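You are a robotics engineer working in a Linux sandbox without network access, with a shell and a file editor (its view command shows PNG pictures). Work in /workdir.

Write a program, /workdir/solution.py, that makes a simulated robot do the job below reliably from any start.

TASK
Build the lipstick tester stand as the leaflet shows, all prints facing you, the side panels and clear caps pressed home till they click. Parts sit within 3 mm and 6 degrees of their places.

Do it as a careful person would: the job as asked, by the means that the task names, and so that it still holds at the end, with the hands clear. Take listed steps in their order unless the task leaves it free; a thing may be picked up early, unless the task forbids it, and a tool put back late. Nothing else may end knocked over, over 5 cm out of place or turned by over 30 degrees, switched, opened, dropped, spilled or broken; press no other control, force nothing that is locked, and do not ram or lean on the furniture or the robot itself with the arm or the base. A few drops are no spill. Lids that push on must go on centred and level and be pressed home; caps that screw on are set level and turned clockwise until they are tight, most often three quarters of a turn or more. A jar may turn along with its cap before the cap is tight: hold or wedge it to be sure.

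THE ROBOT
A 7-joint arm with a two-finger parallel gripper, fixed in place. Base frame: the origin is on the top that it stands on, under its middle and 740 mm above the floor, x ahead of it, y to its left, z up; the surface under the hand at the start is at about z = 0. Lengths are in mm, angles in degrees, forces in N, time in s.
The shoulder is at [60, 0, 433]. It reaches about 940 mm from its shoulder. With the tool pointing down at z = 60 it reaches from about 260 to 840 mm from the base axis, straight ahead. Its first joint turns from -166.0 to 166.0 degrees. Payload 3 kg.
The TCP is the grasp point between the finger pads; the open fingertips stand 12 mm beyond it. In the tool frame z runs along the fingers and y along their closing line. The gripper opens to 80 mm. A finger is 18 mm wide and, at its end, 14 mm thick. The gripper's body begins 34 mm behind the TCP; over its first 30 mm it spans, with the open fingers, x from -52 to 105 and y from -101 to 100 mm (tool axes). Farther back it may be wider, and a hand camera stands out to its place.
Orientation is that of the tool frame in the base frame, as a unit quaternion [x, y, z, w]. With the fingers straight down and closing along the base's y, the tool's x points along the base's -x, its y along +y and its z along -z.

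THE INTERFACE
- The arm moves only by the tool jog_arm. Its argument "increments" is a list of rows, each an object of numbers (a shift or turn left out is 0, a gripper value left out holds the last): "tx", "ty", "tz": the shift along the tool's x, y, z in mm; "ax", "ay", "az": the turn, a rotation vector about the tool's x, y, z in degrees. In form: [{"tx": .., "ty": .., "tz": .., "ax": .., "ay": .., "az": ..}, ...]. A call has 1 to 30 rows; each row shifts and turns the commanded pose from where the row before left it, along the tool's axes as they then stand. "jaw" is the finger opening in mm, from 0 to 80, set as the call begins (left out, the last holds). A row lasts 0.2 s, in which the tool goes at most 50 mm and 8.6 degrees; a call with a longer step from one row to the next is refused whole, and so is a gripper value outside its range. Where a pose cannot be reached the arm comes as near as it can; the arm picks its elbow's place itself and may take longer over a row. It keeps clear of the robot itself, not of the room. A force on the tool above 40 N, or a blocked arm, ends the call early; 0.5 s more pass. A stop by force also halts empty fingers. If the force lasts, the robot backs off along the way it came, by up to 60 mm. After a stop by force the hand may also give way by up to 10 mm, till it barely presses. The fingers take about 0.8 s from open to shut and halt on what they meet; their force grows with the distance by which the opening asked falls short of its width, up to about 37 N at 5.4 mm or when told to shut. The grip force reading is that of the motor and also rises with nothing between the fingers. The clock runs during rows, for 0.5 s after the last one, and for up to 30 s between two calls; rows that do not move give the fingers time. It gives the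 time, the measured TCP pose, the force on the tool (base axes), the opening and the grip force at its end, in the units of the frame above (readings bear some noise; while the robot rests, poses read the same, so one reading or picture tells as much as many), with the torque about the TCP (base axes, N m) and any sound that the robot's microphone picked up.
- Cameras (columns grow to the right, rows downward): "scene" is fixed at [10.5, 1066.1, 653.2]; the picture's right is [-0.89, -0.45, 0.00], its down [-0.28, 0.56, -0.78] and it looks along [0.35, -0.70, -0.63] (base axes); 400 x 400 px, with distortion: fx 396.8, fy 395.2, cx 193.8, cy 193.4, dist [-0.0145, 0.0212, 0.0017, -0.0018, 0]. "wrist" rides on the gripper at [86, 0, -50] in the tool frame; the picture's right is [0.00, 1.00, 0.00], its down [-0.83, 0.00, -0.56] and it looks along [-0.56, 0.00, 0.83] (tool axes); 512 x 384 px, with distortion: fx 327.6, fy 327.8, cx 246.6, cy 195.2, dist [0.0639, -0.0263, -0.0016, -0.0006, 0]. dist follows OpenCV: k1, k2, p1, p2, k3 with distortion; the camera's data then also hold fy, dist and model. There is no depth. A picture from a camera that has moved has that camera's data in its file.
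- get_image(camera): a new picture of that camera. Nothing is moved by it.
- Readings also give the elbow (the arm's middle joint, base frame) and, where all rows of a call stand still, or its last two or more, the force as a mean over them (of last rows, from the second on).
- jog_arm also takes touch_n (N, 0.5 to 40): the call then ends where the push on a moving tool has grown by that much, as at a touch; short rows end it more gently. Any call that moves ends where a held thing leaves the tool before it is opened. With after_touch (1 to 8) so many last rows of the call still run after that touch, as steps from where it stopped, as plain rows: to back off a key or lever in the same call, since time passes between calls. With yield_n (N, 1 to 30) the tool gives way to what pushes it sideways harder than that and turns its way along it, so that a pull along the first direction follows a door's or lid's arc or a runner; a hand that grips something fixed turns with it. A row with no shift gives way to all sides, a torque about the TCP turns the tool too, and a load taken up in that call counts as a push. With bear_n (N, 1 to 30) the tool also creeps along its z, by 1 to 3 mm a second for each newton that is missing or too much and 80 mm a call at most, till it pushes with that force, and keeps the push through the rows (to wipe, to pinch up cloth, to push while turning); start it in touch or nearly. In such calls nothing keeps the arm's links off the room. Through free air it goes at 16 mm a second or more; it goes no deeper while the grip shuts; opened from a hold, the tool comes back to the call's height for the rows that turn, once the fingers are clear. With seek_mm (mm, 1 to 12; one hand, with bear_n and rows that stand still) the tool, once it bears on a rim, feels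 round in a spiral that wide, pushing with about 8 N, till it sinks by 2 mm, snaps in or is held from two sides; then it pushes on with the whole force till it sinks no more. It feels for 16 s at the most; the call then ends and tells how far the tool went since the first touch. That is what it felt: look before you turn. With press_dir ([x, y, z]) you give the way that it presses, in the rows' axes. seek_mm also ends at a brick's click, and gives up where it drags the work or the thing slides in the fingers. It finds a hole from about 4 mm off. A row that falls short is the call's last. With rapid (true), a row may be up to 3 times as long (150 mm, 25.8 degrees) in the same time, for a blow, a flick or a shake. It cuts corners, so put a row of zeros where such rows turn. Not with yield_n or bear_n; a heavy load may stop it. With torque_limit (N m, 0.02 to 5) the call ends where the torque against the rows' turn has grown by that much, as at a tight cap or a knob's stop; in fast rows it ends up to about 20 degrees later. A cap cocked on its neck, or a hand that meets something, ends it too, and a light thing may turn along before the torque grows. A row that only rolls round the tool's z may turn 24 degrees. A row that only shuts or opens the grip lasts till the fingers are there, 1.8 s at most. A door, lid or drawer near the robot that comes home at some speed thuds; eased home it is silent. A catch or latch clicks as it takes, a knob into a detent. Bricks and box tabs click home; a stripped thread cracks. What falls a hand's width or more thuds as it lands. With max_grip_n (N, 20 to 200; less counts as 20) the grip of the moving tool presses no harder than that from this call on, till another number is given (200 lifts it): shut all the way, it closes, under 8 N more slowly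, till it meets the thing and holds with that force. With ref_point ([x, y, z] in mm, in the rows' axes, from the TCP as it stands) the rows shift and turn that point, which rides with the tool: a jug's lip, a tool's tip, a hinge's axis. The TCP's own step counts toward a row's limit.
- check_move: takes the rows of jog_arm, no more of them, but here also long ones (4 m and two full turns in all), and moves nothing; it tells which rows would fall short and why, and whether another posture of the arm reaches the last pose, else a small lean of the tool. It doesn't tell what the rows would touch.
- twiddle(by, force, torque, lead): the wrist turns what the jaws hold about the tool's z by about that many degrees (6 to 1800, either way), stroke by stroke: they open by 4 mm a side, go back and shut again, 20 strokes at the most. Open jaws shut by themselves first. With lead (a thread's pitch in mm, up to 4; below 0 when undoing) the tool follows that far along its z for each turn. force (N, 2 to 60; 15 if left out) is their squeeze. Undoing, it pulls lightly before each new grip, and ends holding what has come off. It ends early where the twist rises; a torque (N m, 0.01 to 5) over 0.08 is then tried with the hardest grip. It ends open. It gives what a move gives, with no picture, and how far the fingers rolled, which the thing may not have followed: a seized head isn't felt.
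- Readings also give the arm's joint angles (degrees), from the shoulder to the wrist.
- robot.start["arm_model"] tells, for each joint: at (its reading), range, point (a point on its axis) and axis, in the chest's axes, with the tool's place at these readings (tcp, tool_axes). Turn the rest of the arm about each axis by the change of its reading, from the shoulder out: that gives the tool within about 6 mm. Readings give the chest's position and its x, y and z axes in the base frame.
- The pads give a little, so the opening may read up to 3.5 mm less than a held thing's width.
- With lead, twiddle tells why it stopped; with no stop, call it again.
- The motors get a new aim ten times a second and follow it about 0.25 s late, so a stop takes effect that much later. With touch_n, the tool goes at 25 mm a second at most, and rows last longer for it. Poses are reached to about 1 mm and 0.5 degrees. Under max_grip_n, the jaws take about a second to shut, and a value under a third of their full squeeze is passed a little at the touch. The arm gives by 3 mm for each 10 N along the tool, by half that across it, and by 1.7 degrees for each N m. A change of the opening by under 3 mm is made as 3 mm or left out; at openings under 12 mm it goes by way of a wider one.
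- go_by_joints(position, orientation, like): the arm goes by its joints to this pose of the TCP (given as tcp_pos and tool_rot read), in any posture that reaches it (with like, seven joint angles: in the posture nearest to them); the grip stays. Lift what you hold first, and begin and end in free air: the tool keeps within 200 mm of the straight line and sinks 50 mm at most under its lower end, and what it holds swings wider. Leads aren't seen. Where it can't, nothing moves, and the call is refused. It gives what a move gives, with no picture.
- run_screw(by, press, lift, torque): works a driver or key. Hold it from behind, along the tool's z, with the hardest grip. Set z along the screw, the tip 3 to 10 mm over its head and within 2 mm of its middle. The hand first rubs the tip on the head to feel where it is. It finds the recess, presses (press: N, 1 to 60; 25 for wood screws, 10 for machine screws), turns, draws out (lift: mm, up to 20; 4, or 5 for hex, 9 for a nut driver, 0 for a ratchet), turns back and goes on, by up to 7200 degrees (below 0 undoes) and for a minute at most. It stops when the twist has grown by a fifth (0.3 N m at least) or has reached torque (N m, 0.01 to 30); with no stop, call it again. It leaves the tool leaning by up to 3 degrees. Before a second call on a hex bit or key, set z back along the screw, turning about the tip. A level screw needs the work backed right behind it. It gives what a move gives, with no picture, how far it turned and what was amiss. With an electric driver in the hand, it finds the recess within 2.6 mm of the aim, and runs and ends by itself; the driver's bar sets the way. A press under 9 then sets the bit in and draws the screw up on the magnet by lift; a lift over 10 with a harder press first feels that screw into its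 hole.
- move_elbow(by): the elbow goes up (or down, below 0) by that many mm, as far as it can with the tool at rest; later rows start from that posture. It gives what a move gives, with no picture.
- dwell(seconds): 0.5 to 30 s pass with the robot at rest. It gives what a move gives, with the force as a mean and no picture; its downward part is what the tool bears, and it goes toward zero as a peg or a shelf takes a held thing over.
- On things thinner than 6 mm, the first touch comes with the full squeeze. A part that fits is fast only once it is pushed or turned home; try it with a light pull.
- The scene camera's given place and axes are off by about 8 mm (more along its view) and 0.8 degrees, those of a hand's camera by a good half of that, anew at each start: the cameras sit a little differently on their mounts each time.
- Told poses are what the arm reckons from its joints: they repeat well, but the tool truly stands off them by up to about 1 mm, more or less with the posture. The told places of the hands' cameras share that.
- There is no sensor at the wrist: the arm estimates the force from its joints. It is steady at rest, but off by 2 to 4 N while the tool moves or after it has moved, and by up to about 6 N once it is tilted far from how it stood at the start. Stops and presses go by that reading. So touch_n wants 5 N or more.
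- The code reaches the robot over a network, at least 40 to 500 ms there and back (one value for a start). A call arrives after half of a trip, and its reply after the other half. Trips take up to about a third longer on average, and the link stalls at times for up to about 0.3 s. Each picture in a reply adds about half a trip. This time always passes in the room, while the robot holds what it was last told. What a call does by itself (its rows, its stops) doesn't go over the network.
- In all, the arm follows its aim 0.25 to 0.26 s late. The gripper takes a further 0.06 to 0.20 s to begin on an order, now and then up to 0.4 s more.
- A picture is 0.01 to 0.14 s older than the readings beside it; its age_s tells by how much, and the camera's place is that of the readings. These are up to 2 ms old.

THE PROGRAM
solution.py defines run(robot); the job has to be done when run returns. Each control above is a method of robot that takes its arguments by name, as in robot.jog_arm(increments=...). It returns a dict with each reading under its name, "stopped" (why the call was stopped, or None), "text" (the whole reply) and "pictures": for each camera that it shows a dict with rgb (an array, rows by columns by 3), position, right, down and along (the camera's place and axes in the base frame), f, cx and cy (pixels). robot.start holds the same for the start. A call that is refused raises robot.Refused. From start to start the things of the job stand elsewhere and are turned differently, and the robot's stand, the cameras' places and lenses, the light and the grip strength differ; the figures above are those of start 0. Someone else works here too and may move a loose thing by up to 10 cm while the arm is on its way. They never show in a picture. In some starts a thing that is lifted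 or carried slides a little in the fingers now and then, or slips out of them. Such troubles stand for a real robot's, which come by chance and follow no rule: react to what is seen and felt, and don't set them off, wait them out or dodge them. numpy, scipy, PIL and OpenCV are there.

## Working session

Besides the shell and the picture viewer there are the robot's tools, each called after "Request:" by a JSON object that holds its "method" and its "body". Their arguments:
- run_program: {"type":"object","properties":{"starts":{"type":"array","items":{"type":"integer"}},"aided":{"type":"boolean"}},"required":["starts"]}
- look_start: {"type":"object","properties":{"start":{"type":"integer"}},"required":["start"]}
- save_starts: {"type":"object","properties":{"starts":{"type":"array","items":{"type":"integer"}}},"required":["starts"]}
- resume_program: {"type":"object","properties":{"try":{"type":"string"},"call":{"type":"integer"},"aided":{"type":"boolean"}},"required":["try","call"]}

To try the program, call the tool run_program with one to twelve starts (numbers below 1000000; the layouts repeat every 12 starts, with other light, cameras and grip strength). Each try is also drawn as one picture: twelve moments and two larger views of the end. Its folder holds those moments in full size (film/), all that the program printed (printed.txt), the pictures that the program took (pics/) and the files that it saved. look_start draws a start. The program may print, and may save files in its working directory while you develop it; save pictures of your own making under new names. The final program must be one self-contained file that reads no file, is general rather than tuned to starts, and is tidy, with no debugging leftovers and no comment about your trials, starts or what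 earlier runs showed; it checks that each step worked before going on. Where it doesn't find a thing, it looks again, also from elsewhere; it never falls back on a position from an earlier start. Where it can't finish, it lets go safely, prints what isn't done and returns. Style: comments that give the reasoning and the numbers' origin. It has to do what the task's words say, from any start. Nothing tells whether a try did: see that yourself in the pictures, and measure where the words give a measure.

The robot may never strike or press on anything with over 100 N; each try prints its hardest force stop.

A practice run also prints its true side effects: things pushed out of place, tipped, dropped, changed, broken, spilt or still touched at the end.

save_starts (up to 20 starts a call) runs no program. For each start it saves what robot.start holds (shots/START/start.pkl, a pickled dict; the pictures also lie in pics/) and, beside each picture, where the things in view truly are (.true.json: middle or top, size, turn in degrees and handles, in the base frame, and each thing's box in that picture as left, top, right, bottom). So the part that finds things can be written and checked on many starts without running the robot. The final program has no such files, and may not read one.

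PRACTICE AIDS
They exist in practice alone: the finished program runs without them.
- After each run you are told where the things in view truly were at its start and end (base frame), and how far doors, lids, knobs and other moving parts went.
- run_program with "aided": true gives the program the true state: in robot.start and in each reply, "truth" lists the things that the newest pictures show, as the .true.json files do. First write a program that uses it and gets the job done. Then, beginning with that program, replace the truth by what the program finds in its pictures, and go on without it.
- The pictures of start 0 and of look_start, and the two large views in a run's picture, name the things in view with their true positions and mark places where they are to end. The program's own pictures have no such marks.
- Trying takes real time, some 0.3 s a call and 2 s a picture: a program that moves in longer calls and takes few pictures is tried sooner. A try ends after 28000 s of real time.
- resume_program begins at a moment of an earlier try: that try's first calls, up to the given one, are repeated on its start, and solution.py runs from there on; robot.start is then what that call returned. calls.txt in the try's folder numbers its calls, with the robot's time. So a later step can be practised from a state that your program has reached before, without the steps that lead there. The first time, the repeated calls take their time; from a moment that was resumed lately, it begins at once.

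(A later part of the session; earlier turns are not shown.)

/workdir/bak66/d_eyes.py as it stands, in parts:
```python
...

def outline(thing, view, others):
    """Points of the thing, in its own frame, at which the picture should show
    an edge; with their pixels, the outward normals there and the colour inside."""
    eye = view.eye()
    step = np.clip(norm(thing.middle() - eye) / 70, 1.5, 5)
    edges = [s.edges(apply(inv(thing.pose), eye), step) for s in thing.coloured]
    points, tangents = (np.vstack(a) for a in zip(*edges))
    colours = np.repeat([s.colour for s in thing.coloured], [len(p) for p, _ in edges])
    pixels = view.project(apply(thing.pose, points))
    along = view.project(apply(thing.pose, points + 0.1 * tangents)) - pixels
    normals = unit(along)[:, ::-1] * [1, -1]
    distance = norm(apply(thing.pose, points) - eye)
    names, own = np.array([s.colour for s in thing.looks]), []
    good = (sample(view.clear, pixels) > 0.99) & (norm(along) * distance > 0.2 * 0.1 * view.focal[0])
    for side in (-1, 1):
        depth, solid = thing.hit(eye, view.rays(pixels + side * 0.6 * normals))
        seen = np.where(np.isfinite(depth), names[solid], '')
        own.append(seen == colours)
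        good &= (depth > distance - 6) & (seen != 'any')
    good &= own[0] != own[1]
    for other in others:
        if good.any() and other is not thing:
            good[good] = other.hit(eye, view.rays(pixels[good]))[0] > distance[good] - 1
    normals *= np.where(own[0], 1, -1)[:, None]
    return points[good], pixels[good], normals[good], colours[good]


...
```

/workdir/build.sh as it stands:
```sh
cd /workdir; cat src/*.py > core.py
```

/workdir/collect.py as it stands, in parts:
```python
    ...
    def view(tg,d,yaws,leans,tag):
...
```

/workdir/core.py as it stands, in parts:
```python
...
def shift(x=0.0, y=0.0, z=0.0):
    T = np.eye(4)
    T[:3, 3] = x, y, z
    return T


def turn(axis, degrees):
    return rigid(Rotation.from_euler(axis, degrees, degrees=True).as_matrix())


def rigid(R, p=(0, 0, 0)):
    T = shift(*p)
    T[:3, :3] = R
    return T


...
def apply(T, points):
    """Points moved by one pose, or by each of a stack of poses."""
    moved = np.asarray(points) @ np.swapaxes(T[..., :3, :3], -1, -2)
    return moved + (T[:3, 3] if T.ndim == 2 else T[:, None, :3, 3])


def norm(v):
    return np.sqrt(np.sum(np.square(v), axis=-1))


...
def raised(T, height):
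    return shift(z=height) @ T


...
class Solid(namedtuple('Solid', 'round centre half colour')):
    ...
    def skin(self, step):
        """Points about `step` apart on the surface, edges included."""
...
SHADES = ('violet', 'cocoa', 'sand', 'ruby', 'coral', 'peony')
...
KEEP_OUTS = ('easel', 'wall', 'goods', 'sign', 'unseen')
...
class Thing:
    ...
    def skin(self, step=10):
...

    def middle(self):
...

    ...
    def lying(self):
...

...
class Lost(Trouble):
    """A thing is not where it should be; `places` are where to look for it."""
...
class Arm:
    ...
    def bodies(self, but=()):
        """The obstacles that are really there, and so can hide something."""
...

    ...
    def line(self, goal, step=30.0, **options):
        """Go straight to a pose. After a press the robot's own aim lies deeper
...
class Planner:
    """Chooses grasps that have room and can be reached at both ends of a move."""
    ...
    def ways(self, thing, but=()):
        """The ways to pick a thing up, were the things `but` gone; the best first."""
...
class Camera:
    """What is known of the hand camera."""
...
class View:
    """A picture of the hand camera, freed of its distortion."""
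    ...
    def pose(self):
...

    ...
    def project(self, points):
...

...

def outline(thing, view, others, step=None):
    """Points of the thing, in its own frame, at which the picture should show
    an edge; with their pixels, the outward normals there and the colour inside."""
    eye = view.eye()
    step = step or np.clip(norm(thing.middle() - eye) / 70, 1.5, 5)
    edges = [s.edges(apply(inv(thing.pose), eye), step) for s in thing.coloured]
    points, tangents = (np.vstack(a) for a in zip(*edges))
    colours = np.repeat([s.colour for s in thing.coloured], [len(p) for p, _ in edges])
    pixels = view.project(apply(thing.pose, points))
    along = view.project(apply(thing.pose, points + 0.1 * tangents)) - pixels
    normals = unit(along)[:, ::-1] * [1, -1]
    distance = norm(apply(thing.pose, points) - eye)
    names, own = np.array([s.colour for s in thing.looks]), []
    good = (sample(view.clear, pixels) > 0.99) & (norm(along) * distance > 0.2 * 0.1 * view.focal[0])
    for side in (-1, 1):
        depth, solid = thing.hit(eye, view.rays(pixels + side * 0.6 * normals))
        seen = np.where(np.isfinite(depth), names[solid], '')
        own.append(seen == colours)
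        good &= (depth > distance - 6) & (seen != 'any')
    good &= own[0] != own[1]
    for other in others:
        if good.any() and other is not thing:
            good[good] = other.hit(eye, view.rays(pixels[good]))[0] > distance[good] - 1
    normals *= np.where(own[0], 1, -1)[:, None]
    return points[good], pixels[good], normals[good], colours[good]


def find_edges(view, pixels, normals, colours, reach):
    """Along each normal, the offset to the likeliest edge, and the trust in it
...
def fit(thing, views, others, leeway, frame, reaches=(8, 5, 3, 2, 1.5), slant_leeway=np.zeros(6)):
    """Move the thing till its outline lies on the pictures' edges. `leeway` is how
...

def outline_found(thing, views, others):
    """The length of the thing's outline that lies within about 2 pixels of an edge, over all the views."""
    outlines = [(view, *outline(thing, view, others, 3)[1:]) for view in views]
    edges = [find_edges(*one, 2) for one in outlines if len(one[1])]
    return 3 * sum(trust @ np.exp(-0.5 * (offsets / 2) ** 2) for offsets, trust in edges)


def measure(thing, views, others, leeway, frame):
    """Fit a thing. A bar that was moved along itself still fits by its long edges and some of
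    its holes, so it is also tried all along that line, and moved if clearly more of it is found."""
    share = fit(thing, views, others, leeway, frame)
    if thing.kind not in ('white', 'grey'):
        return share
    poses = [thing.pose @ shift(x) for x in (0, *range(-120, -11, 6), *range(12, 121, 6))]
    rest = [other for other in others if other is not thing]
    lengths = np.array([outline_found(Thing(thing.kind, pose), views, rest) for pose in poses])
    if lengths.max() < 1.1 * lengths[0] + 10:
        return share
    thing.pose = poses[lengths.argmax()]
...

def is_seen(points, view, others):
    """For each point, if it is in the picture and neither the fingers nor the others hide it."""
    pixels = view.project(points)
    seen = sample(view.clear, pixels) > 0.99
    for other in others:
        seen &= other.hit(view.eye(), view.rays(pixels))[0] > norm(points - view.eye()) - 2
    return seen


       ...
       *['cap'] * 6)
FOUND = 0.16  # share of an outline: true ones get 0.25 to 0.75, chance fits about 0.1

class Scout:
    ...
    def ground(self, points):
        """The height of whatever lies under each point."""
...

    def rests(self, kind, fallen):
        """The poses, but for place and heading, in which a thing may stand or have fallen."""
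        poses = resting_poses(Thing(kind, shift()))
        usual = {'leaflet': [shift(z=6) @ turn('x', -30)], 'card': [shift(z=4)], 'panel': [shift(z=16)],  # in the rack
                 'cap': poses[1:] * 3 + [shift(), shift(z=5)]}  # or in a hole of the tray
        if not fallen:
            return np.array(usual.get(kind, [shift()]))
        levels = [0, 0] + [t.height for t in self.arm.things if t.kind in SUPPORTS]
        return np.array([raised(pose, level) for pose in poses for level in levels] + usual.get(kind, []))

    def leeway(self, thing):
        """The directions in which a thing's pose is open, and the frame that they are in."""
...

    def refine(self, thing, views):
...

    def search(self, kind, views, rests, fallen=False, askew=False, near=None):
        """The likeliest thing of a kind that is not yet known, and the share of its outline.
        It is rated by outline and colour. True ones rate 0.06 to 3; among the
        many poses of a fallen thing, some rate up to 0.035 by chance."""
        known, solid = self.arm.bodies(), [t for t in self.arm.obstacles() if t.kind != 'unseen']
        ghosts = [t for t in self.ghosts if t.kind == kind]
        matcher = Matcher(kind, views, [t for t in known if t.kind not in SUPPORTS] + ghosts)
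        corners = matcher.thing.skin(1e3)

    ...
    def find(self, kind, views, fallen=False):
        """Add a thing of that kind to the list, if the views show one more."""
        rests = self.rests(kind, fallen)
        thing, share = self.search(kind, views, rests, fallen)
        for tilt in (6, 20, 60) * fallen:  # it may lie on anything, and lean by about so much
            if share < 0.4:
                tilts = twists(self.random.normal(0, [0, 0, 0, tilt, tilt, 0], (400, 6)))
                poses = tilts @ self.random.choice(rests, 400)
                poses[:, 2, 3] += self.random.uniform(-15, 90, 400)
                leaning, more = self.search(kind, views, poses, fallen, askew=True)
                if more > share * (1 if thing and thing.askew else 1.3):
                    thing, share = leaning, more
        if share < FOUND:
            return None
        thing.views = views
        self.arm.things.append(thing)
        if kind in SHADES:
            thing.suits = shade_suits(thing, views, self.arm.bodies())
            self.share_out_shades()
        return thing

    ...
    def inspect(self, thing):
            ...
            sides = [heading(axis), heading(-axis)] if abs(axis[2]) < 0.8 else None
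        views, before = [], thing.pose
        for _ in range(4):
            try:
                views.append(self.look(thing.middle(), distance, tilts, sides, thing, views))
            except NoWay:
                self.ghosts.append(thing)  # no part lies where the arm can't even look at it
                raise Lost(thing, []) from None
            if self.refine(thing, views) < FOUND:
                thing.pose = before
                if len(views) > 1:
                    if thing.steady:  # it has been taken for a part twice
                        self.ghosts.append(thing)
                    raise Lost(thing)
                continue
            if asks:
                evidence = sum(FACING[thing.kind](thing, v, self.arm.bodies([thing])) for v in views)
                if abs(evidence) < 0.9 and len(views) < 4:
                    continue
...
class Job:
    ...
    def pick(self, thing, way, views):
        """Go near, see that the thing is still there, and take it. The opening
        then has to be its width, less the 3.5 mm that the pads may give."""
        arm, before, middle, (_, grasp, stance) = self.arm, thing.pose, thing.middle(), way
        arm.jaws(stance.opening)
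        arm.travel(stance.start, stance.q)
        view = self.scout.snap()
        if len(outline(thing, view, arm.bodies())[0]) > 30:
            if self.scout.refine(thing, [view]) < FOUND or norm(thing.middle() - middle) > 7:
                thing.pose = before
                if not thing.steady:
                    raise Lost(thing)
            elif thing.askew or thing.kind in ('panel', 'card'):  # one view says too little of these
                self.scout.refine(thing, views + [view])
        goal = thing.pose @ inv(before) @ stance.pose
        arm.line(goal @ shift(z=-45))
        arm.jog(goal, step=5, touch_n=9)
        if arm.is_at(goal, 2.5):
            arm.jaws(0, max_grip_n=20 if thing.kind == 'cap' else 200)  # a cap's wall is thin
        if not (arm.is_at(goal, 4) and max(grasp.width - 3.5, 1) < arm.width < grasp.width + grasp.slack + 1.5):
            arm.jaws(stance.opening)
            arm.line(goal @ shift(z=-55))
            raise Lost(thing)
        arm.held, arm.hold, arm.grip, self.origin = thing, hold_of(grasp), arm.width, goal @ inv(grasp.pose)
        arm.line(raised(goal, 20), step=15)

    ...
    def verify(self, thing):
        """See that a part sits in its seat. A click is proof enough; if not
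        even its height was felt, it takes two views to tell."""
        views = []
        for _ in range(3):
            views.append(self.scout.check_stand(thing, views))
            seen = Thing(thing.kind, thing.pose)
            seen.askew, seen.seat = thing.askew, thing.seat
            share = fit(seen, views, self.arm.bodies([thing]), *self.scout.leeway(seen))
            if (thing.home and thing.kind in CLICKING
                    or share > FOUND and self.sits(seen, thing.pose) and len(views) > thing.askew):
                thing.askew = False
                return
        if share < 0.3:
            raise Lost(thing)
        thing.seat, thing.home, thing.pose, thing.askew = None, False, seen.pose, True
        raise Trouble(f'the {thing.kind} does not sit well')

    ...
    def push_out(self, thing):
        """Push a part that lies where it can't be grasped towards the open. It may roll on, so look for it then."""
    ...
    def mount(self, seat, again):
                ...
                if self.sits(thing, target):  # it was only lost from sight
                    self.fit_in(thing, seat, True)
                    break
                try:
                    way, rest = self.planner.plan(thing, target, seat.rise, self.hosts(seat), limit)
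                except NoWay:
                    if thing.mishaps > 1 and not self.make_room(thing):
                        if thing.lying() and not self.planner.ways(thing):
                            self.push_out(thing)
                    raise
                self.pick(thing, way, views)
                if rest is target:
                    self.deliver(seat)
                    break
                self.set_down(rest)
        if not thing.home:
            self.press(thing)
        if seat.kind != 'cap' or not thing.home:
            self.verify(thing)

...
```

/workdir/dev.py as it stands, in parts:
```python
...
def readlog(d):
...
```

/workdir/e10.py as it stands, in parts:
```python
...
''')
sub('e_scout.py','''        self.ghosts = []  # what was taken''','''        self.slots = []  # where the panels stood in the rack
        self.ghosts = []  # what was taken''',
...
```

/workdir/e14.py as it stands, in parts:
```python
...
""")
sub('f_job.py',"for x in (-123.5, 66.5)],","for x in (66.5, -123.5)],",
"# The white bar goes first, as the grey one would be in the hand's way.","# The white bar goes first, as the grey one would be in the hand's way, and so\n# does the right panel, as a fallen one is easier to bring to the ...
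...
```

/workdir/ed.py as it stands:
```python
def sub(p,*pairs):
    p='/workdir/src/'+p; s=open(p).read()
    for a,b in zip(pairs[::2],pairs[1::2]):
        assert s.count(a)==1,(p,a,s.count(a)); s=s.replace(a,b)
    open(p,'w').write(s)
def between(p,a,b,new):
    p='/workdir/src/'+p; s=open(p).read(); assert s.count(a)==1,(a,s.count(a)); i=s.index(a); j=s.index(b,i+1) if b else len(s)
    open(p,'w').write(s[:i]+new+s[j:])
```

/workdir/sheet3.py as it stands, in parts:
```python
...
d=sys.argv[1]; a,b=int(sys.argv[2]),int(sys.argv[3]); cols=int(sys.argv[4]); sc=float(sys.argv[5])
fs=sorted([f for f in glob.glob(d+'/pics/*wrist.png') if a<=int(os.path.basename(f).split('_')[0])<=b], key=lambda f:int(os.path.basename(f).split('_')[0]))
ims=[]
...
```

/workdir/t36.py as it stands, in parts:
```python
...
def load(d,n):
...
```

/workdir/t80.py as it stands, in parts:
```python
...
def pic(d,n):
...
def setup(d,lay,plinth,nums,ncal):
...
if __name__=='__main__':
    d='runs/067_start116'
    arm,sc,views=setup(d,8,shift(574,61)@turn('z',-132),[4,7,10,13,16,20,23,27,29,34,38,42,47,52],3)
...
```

```bash
cd /workdir && cp bak66/d_eyes.py src/d_eyes.py && cat > fix1.py <<'E'
from ed import sub
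sub('d_eyes.py',
'''def outline(thing, view, others):
    """Points of the thing, in its own frame, at which the picture should show
    an edge; with their pixels, the outward normals there and the colour inside."""
    eye = view.eye()
    step = np.clip(norm(thing.middle() - eye) / 70, 1.5, 5)
''','''def outline(thing, view, others, step=None):
    """Points of the thing, in its own frame, at which the picture should show
    an edge; with their pixels, the outward normals there and the colour inside."""
    eye = view.eye()
    step = step or np.clip(norm(thing.middle() - eye) / 70, 1.5, 5)
''',
'''def is_seen(points, view, others):''',
'''def outline_found(thing, views, others):
    """The length of a thing's outline that lies within about 2 pixels of an edge, over all the views."""
    outlines = [(view, *outline(thing, view, others, 3)[1:]) for view in views]
    edges = [find_edges(*one, 2) for one in outlines if len(one[1])]
    return 3 * sum(trust @ np.exp(-0.5 * (offsets / 2) ** 2) for offsets, trust in edges)


def has_slid(thing, views, others):
    """A bar that was moved along itself still fits by its long edges and some of its holes.
    Gives if clearly more of its outline is found elsewhere on that line."""
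    if thing.kind not in ('white', 'grey'):
        return False
    here, *elsewhere = (outline_found(Thing(thing.kind, thing.pose @ shift(x)), views, others)
                        for x in (0, *range(-120, -11, 9), *range(12, 121, 9)))
    return max(elsewhere) > 1.1 * here + 10


def is_seen(points, view, others):''')
E
PYTHONPATH=. python3 fix1.py && sh build.sh && cat > t81.py <<'E'
import sys,time,pickle,dev
from core import *
def states(d):
    out=[]
    with open(d+'/states.pkl','rb') as f:
        while True:
            try: out.append(pickle.load(f))
            except Exception: return out
def lens(t,views,others):
    xs=(0,*range(-120,-11,9),*range(12,121,9))
    L=np.array([outline_found(Thing(t.kind,t.pose@shift(x)),views,others) for x in xs]); return L[0],L[1:].max()
rng=np.random.default_rng(0)
for d in sys.argv[1:]:
    L=dev.readlog(d); st=L[0][3]
    cam=Camera(st['pictures']['wrist'],rigid(Rotation.from_quat(st['tool_rot']).as_matrix(),st['tcp_pos']))
    row=[]
    for s in states(d)[16:]:
        n,things,cam.slant,cam.wood,width,held=s[:6]
        if held: continue
        things=[Thing(k,p) for k,p in things if k not in KEEP_OUTS]
        v=None
        for t in things:
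            if t.kind in('white','grey'):
                v=v or View(L[n][3]['pictures']['wrist'],cam,width)
                dist=norm(t.middle()-v.eye()); px=v.project(t.middle()[None])[0]
                seated=t.pose[2,3]>20
                if seated and any(o.kind in SHADES and o.pose[2,3]>30 for o in things): continue
                close=dist<170 and abs(px[0]-247)<40
                if not(close or dist<430 and norm(px-[247,195])<(120 if seated else 30)): continue
                others=[o for o in things if o is not t]; lee=np.array([4,4,0,0,0,6])
                sh=fit(t,[v],others,lee,shift(*t.middle()))
                if sh<FOUND: continue
                a,b=lens(t,[v],others); txt='%d%s%s %.0f/%.0f%s'%(n,t.kind[0],'S' if seated else 'P' if close else 'I',a,b,'FALSE' if b>1.1*a+10 else '')
                x=rng.choice([-1,1])*rng.uniform(15,105); u=Thing(t.kind,t.pose@shift(x))
                sh=fit(u,[v],others,lee,shift(*u.middle()))
                if sh>FOUND and norm(u.middle()-t.middle())>7:
                    a,b=lens(u,[v],others); txt+=' [%.0f: %.0f/%.0f%s]'%(x,a,b,'' if b>1.1*a+10 else 'MISS')
                row.append(txt)
    print(d[5:],'; '.join(row),flush=True)
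E
(timeout 100 python3 t81.py runs/055_start7[2-5] runs/054_start205 runs/054_start286 > /tmp/a.txt 2>&1 & timeout 100 python3 t81.py runs/055_start7[6-9] runs/054_start304 runs/054_start306 > /tmp/b.txt 2>&1; wait); cat /tmp/a.txt /tmp/b.txt
```

```text
055_start72 155wI 980/612 [39: 568/817]; 159wI 1096/716 [19: 714/828]; 164wP 739/511 [-88: 361/575]; 178wS 974/620 [-97: 441/857]; 182wS 519/443 [81: 343/494]; 182gI 1057/670 [64: 717/867]; 187wS 682/496 [88: 380/510]; 187gI 1080/735 [15: 746/806MISS]; 193gP 781/586 [-18: 564/646]; 207wS 1014/680 [81: 453/869]; 207gS 942/587 [93: 411/778]
055_start73 137wI 711/430 [-64: 516/559MISS]; 142wI 1084/708 [-53: 738/895]; 148wP 885/686 [-18: 662/784]; 166wS 980/636 [-75: 479/785]; 169wS 547/405 [-73: 194/475]; 169gI 1052/667 [-50: 703/869]; 173gI 1072/710 [105: 457/919]; 178gP 743/552 [77: 329/659]; 192wS 1121/772 [74: 556/1114]; 192gS 910/589 [50: 659/747]
055_start74 187wI 936/594 [27: 561/927]; 192wI 1042/659 [62: 683/854]; 197wP 732/478 [43: 374/700]; 215wS 965/619 [-95: 442/947]; 218wS 739/485 [-99: 275/729]; 218gI 985/651 [66: 671/848]; 223wS 915/655 [-44: 611/910]; 223gI 974/686 [45: 706/804]; 228gP 764/581 [50: 460/697]; 243wS 973/646 [-35: 600/742]; 243gS 935/570 [71: 432/864]
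055_start75 130wI 942/578 [-90: 416/649]; 135wI 1048/682 [-86: 426/826]; 140wP 756/578 [-94: 404/723]; 154wS 936/589 [-20: 601/734]; 157gI 1069/668 [29: 620/852]; 161gI 1084/733 [-56: 722/916]; 181wS 1032/718 [36: 664/804]; 181gS 960/582 [20: 576/673]
054_start205 144wI 850/495 [33: 471/627]; 149wI 1152/772 [-23: 773/874]; 155wP 919/704 [42: 531/762]; 174wS 1001/656 [75: 475/873]; 178wS 969/623 [100: 431/975]; 180gI 1090/688 [-48: 723/881]; 184wS 695/508 [72: 405/590]; 184gI 1081/730 [-98: 452/1026]; 190gP 810/594 [-101: 434/814]; 206wS 1008/712 [-60: 664/867]; 206gS 985/600 [-71: 493/790]
054_start286 126wI 971/704 [-105: 378/821]; 130wI 896/633 [56: 691/772]; 135wP 551/465 [83: 236/547]; 150wS 980/641 [-63: 654/812]; 153wS 762/567 [-86: 342/661]; 153gI 1001/690 [-81: 432/797]; 157wS 745/589 [-79: 330/614]; 157gI 1060/728 [25: 678/907]; 163gP 737/563 [81: 317/594]; 178gI 1044/678 [102: 432/1047]; 183gI 1093/705 [16: 694/1062]; 189gP 690/551 [-103: 389/617]; 205wS 1138/794 [101: 484/1096]; 205gS 924/615 [-103: 387/802]
055_start76 120wI 1058/719 [39: 620/905]; 125wI 901/558 [19: 540/649]; 134wP 876/683 [-88: 495/790]; 151wS 952/603 [-97: 428/889]; 155gI 946/642 [81: 387/760]; 160gI 1086/730 [64: 754/915]; 166gP 779/600 [88: 325/650]; 183wS 1124/755 [15: 747/879]; 183gS 922/588 [-18: 578/680]
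055_start77 167wI 774/518 [81: 388/610]; 172wI 1031/714 [93: 518/808]; 177wP 934/681 [-64: 737/767MISS]; 192wS 924/630 [-53: 621/791]; 195wS 452/398 [-18: 335/389]; 195gI 1073/667 [-75: 457/1041]; 200gI 1075/723 [-73: 530/892]; 205gP 703/487 [-50: 583/581MISS]; 222wS 1008/661 [105: 462/875]; 222gS 973/594 [77: 395/883]; 226wS 936/613 [74: 504/780]; 226gS 921/545 [50: 626/747]
055_start78 138wI 917/578 [27: 558/705]; 143wI 1029/720 [62: 758/881]; 149wP 838/645 [43: 469/667]; 163wS 960/648 [-95: 425/832]; 166wS 689/497 [-99: 254/534]; 166gI 1005/646 [66: 689/846]; 171wS 788/584 [-44: 429/596]; 171gI 1040/713 [45: 703/853]; 178gP 710/552 [50: 510/606]; 194wS 1029/730 [-35: 641/833]; 194gS 950/590 [71: 491/839]
055_start79 128wI 997/608 [-90: 439/761]; 132wI 1171/780 [-86: 516/927]; 138wP 783/569 [-94: 412/705]; 154wS 865/613 [-20: 568/694]; 157wS 653/497 [29: 445/650]; 157gI 1050/687 [-56: 708/889]; 162wS 752/540 [36: 536/577MISS]; 162gI 1094/747 [20: 748/840]; 167gP 831/604 [33: 497/774]; 181wS 969/704 [-23: 678/790]; 181gS 1005/609 [42: 659/818]
054_start304 121wI 767/472 [75: 336/730]; 126wI 1039/741 [100: 496/1038]; 132wP 878/668 [-48: 708/733MISS]; 152wS 1009/629 [72: 457/1008]; 155gI 1041/676 [-98: 440/1041]; 160gI 1071/716 [-101: 455/1065]; 166gP 729/584 [-60: 629/637MISS]; 184wS 1035/738 [-71: 552/923]; 184gS 975/609 [-105: 406/854]
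054_start306 123wI 943/617 [56: 637/790]; 127wI 1137/753 [83: 511/924]; 132wP 775/546 [-63: 614/633MISS]; 147wS 1023/659 [-86: 484/980]; 150wS 753/545 [-81: 343/690]; 150gI 1031/672 [-79: 441/765]; 154wS 734/506 [25: 484/529MISS]; 154gI 1082/741 [81: 514/838]; 162gP 810/608 [102: 285/767]; 178wS 1100/749 [16: 754/847]; 178gS 953/615 [-103: 386/803]
```

```bash
cd /workdir && cat > fix2.py <<'E'
from ed import sub
sub('d_eyes.py',
'''    """A bar that was moved along itself still fits by its long edges and some of its holes.
    Gives if clearly more of its outline is found elsewhere on that line."""
    if thing.kind not in ('white', 'grey'):
        return False
''','''    """A bar that was moved along itself still fits by its long edges. But if it is
    where its pose says, no other place on that line shows even 0.9 as much of its outline."""
    if thing.kind not in ('white', 'grey') or thing.steady:
        return False
''',
'''    return max(elsewhere) > 1.1 * here + 10
''','''    return max(elsewhere) > 0.95 * here
''')
sub('e_scout.py',
'''    def search(self, kind, views''','''    def is_there(self, thing, views):
        """Measure a thing anew. Gives if the views show it."""
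        return self.refine(thing, views) > FOUND and not has_slid(thing, views, self.arm.bodies([thing]))

    def search(self, kind, views''',
'''            if self.refine(thing, views) < FOUND:
                thing.pose = before
''','''            if not self.is_there(thing, views):
                thing.pose = before
''',
'''        thing.views = views
        self.arm.things.append(thing)
''','''        if thing.round and not thing.lying() and self.ground(thing.middle()[None])[0]:
            foot = apply(thing.pose, thing.skin(1e3))[:, 2].min()  # it stands in a hole, which hides its foot
            thing.pose = raised(thing.pose, max(HOLE_FLOOR - foot, 0))
        thing.views = views
        self.arm.things.append(thing)
''',
'''[shift(), shift(z=5)]}  # or in a hole of the tray''','''[shift(), shift(z=HOLE_FLOOR)]}''',
'''FOUND = 0.16 ''','''HOLE_FLOOR = 5  # of the tray's holes, in which a cap may stand
FOUND = 0.16 ''')
sub('f_job.py',
'''            if self.scout.refine(thing, [view]) < FOUND or norm(thing.middle() - middle) > 7:''',
'''            if not self.scout.is_there(thing, [view]) or norm(thing.middle() - middle) > 7:''',
'''            share = fit(seen, views, self.arm.bodies([thing]), *self.scout.leeway(seen))
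''','''            others = self.arm.bodies([thing])
            share = fit(seen, views, others, *self.scout.leeway(seen)) * (not has_slid(seen, views, others))
''',
'''                            self.push_out(thing)
                    raise
''','''                            self.push_out(thing)
                        if thing.mishaps % 3 == 0:  # it may not be quite as it seemed, so find it afresh
                            raise Lost(thing) from None
                    raise
''')
E
PYTHONPATH=. python3 fix2.py && sh build.sh && awk 'length>120' core.py && cat > t82.py <<'E'
from t80 import *
d='runs/067_start121'
nums=sorted(int(os.path.basename(f)[:-10]) for f in glob.glob(d+'/pics/*wrist.png'))
print(nums[:22])
arm,sc,views=setup(d,1,shift(585,46)@turn('z',-135),nums[1:15],3)
bar=Thing('white',shift(383,232)@turn('z',-18)); print(sc.is_there(bar,views[3:]),bar.pose[:3,3].round(1))
vs=[View(pic(d,n),sc.camera,46) for n in (214,220)]
for k in (1,2): print('inspect',sc.refine(bar,vs[:k]),sc.is_there(bar,vs[:k]),bar.pose[:3,3].round(1))
v=View(pic(d,225),sc.camera,46); print('pick',sc.refine(bar,[v]),sc.is_there(bar,[v]))
new=sc.find('white',vs,True); print(new.pose[:3,3].round(1),sc.is_there(new,vs))
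d='runs/067_start116'
arm,sc,views=setup(d,8,shift(574,61)@turn('z',-132),[4,7,10,13,16,20,23,27,29,34,38,42,47,52],3)
sc.find('tray',views)
real=sc.search; sc.search=lambda *a,**k:(Thing('cap',shift(730.8,271.3,0),1.0),0.4)
c=sc.find('cap',views); print(c.pose[:3,3], sc.is_there(c,[View(pic(d,680),sc.camera,0)]),c.pose[:3,3].round(1),len(Planner(arm,sc).ways(c)))
E
python3 t82.py
```

```text
[0, 3, 7, 10, 13, 16, 19, 22, 26, 29, 35, 40, 45, 48, 53, 59, 64, 85, 91, 100, 133, 139]
cal 0.651018495680727 [ 3.6  0.3  3.5  0.1  0.3 -0.2]
True [382.7 232.    0. ]
inspect 0.21427573798979868 False [387.4 248.5   0. ]
inspect 0.23422500402144275 False [387.6 249.7   0. ]
pick 0.3825294498596476 False
[304.5 277.1   0. ] True
cal 0.5859313907668698 [ 2.9 -4.7 -2.4  0.1  0.1 -0. ]
[730.8 271.3   5. ] True [730.  272.1   5. ] 5
```

```bash
cd /workdir && cp core.py solution.py && python3 -c "import solution"
```

```text
(no output)
```

Request:
{"method": "run_program", "body": {"starts": [116,121]}}

```text
start 116: the program ran to its end; ended at 1327 s after 800 calls; force stops 0; side effects: none; picture: runs/068_start116/film.png
truly, at the start (base frame, mm): lipstick stand plinth middle [574.0, 61.0, 10.0], turned -132.0 degrees; white tier bar middle [348.0, 247.0, 9.0], turned -64.0 degrees; ruby tester lipstick middle [799.0, 150.0, 38.0], turned -147.0 degrees; coral tester lipstick middle [873.0, 215.0, 38.0], turned 163.0 degrees; peony tester lipstick middle [735.0, 74.0, 38.0], turned -136.0 degrees; grey tier bar middle [244.0, 83.0, 9.0], turned 34.0 degrees; violet tester lipstick middle [437.0, 108.0, 38.0], turned -81.0 degrees; cocoa tester lipstick middle [498.0, 392.0, 38.0], turned 115.0 degrees; sand tester lipstick middle [520.0,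 222.0, 38.0], turned 37.0 degrees; header card middle [406.0, -155.0, 104.0], turned -139.0 degrees; applicator pot middle [496.0, -224.0, 27.0], turned -2.0 degrees; stepped side panel middle [366.0, -48.0, 58.0], turned -139.0 degrees; stepped side panel middle [306.0, -101.0, 58.0], turned -139.0 degrees; clear lipstick cap middle [499.0, 160.0, 11.0], turned -117.0 degrees; clear lipstick cap middle [730.0, 271.0, 27.0], turned -135.0 degrees; clear lipstick cap middle [553.0, 296.0, 11.0], turned 154.0 degrees
truly, at the end (base frame, mm): lipstick stand plinth middle [575.0, 61.0, 10.0], turned -132.0 degrees; white tier bar middle [565.0, 109.0, 43.0], turned -132.0 degrees; ruby tester lipstick middle [602.0, 150.0, 76.0], turned 155.0 degrees; coral tester lipstick middle [565.0, 110.0, 76.0], turned 127.0 degrees; peony tester lipstick middle [528.0, 69.0, 76.0], turned 54.0 degrees; grey tier bar middle [606.0, 71.0, 79.0], turned -132.0 degrees; violet tester lipstick middle [644.0, 112.0, 112.0], turned 101.0 degrees; cocoa tester lipstick middle [607.0, 71.0, 112.0], turned 127.0 degrees; sand tester lipstick middle [570.0, 31.0, 112.0], turned 55.0 degrees; header card middle [639.0, 41.0, 106.0], turned -132.0 degrees; applicator pot middle [480.0, -4.0, 37.0], turned 20.0 degrees; stepped side panel middle [649.0, 161.0, 50.0], turned -132.0 degrees; stepped side panel middle [521.0, 20.0, 50.0], turned -132.0 degrees; clear lipstick cap middle [644.0, 112.0, 132.0], turned 33.0 degrees; clear lipstick cap middle [570.0, 31.0, 132.0], turned 155.0 degrees; clear lipstick cap middle [607.0, 71.0, 132.0], turned -39.0 degrees
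Looking again: the cap is not where it should be.
Looking again: the cap is not where it should be.
Trying again: the card does not sit well.
The stand is built.

start 121: the program ran to its end; ended at 1259 s after 686 calls; force stops 0; side effects: none; picture: runs/068_start121/film.png
truly, at the start (base frame, mm): lipstick stand plinth middle [585.0, 46.0, 10.0], turned -135.0 degrees; white tier bar middle [383.0, 232.0, 9.0], turned -18.0 degrees; ruby tester lipstick middle [594.0, 228.0, 38.0], turned 79.0 degrees; coral tester lipstick middle [700.0, -1.0, 38.0], turned -9.0 degrees; peony tester lipstick middle [836.0, 217.0, 38.0], turned -93.0 degrees; grey tier bar middle [480.0, 122.0, 9.0], turned -135.0 degrees; violet tester lipstick middle [457.0, 391.0, 38.0], turned -144.0 degrees; cocoa tester lipstick middle [492.0, 297.0, 38.0], turned -35.0 degrees; sand tester lipstick middle [885.0, 266.0, 38.0], turned -69.0 degrees; header card middle [394.0, -154.0, 104.0], turned -136.0 degrees; applicator pot middle [316.0, 126.0, 27.0], turned 100.0 degrees; stepped side panel middle [350.0, -49.0, 58.0], turned -136.0 degrees; stepped side panel middle [292.0, -104.0, 58.0], turned -136.0 degrees; clear lipstick cap middle [548.0, 260.0, 11.0], turned 43.0 degrees; clear lipstick cap middle [505.0, 451.0, 11.0], turned -152.0 degrees; clear lipstick cap middle [579.0, 436.0, 11.0], turned -147.0 degrees
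truly, at the end (base frame, mm): lipstick stand plinth middle [585.0, 46.0, 10.0], turned -135.0 degrees; white tier bar middle [577.0, 95.0, 43.0], turned -135.0 degrees; ruby tester lipstick middle [617.0, 134.0, 76.0], turned 6.0 degrees; coral tester lipstick middle [578.0, 95.0, 76.0], turned 11.0 degrees; peony tester lipstick middle [538.0, 56.0, 76.0], turned -105.0 degrees; grey tier bar middle [617.0, 54.0, 79.0], turned -135.0 degrees; violet tester lipstick middle [656.0, 93.0, 112.0], turned -7.0 degrees; cocoa tester lipstick middle [617.0, 54.0, 112.0], turned 121.0 degrees; sand tester lipstick middle [578.0, 16.0, 112.0], turned 93.0 degrees; header card middle [648.0, 22.0, 106.0], turned -135.0 degrees; applicator pot middle [487.0, -14.0, 37.0], turned 118.0 degrees; stepped side panel middle [664.0, 142.0, 50.0], turned -135.0 degrees; stepped side panel middle [529.0, 8.0, 50.0], turned -135.0 degrees; clear lipstick cap middle [617.0, 54.0, 132.0], turned -75.0 degrees; clear lipstick cap middle [578.0, 16.0, 132.0], turned -62.0 degrees; clear lipstick cap middle [617.0, 134.0, 96.0], turned 23.0 degrees
The stand is built.
```

```bash
cd /workdir; uptime; ps aux --sort=-%cpu | head -6 | cut -c1-200; for r in 066_start108 066_start110 066_start114 067_start116 067_start118 067_start120 067_start121 067_start122 067_start123 068_start116 068_start121; do echo $r $(stat -c %y runs/$r/solution.py | cut -c12-19) $(stat -c %y runs/$r/pics/000_wrist.png | cut -c12-19) $(stat -c %y runs/$r/film.png | cut -c12-19); done; df -h /workdir | tail -1; free -m
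```

```text
 14:00:23 up 21:58,  0 users,  load average: 0.03, 0.13, 0.22
USER       PID %CPU %MEM    VSZ   RSS TTY      STAT START   TIME COMMAND
root         1  0.4  0.3  68476 15236 ?        S<Ll Dec24   6:02 /process_api --firecracker-init --addr 0.0.0.0:2024 --max-ws-buffer-size 32768 --block-local-connections --log-vsock-port 5002 --contro
root     27203  0.4  0.0      0     0 ?        I    01:52   3:17 [kdamond.0]
root        51  0.0  0.0      0     0 ?        S    Dec24   0:19 [kswapd0]
root     19968  0.0  0.0      0     0 ?        I    13:26   0:00 [kworker/1:0-virtio_vsock]
066_start108 11:13:11 00:00:00 00:00:00
066_start110 11:13:11 00:00:00 00:00:00
066_start114 11:13:39 00:00:00 00:00:00
067_start116 11:50:07 00:00:00 00:00:00
067_start118 11:50:04 00:00:00 00:00:00
067_start120 11:49:41 00:00:00 00:00:00
067_start121 11:49:41 00:00:00 00:00:00
067_start122 11:50:09 00:00:00 00:00:00
067_start123 11:49:41 00:00:00 00:00:00
068_start116 13:24:31 00:00:00 00:00:00
068_start121 13:24:32 00:00:00 00:00:00
/dev/vda        252G   13G   69G  16% /
               total        used        free      shared  buff/cache   available
Mem:            3984         365        3562          13         316        3619
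Swap:              0           0           0
```

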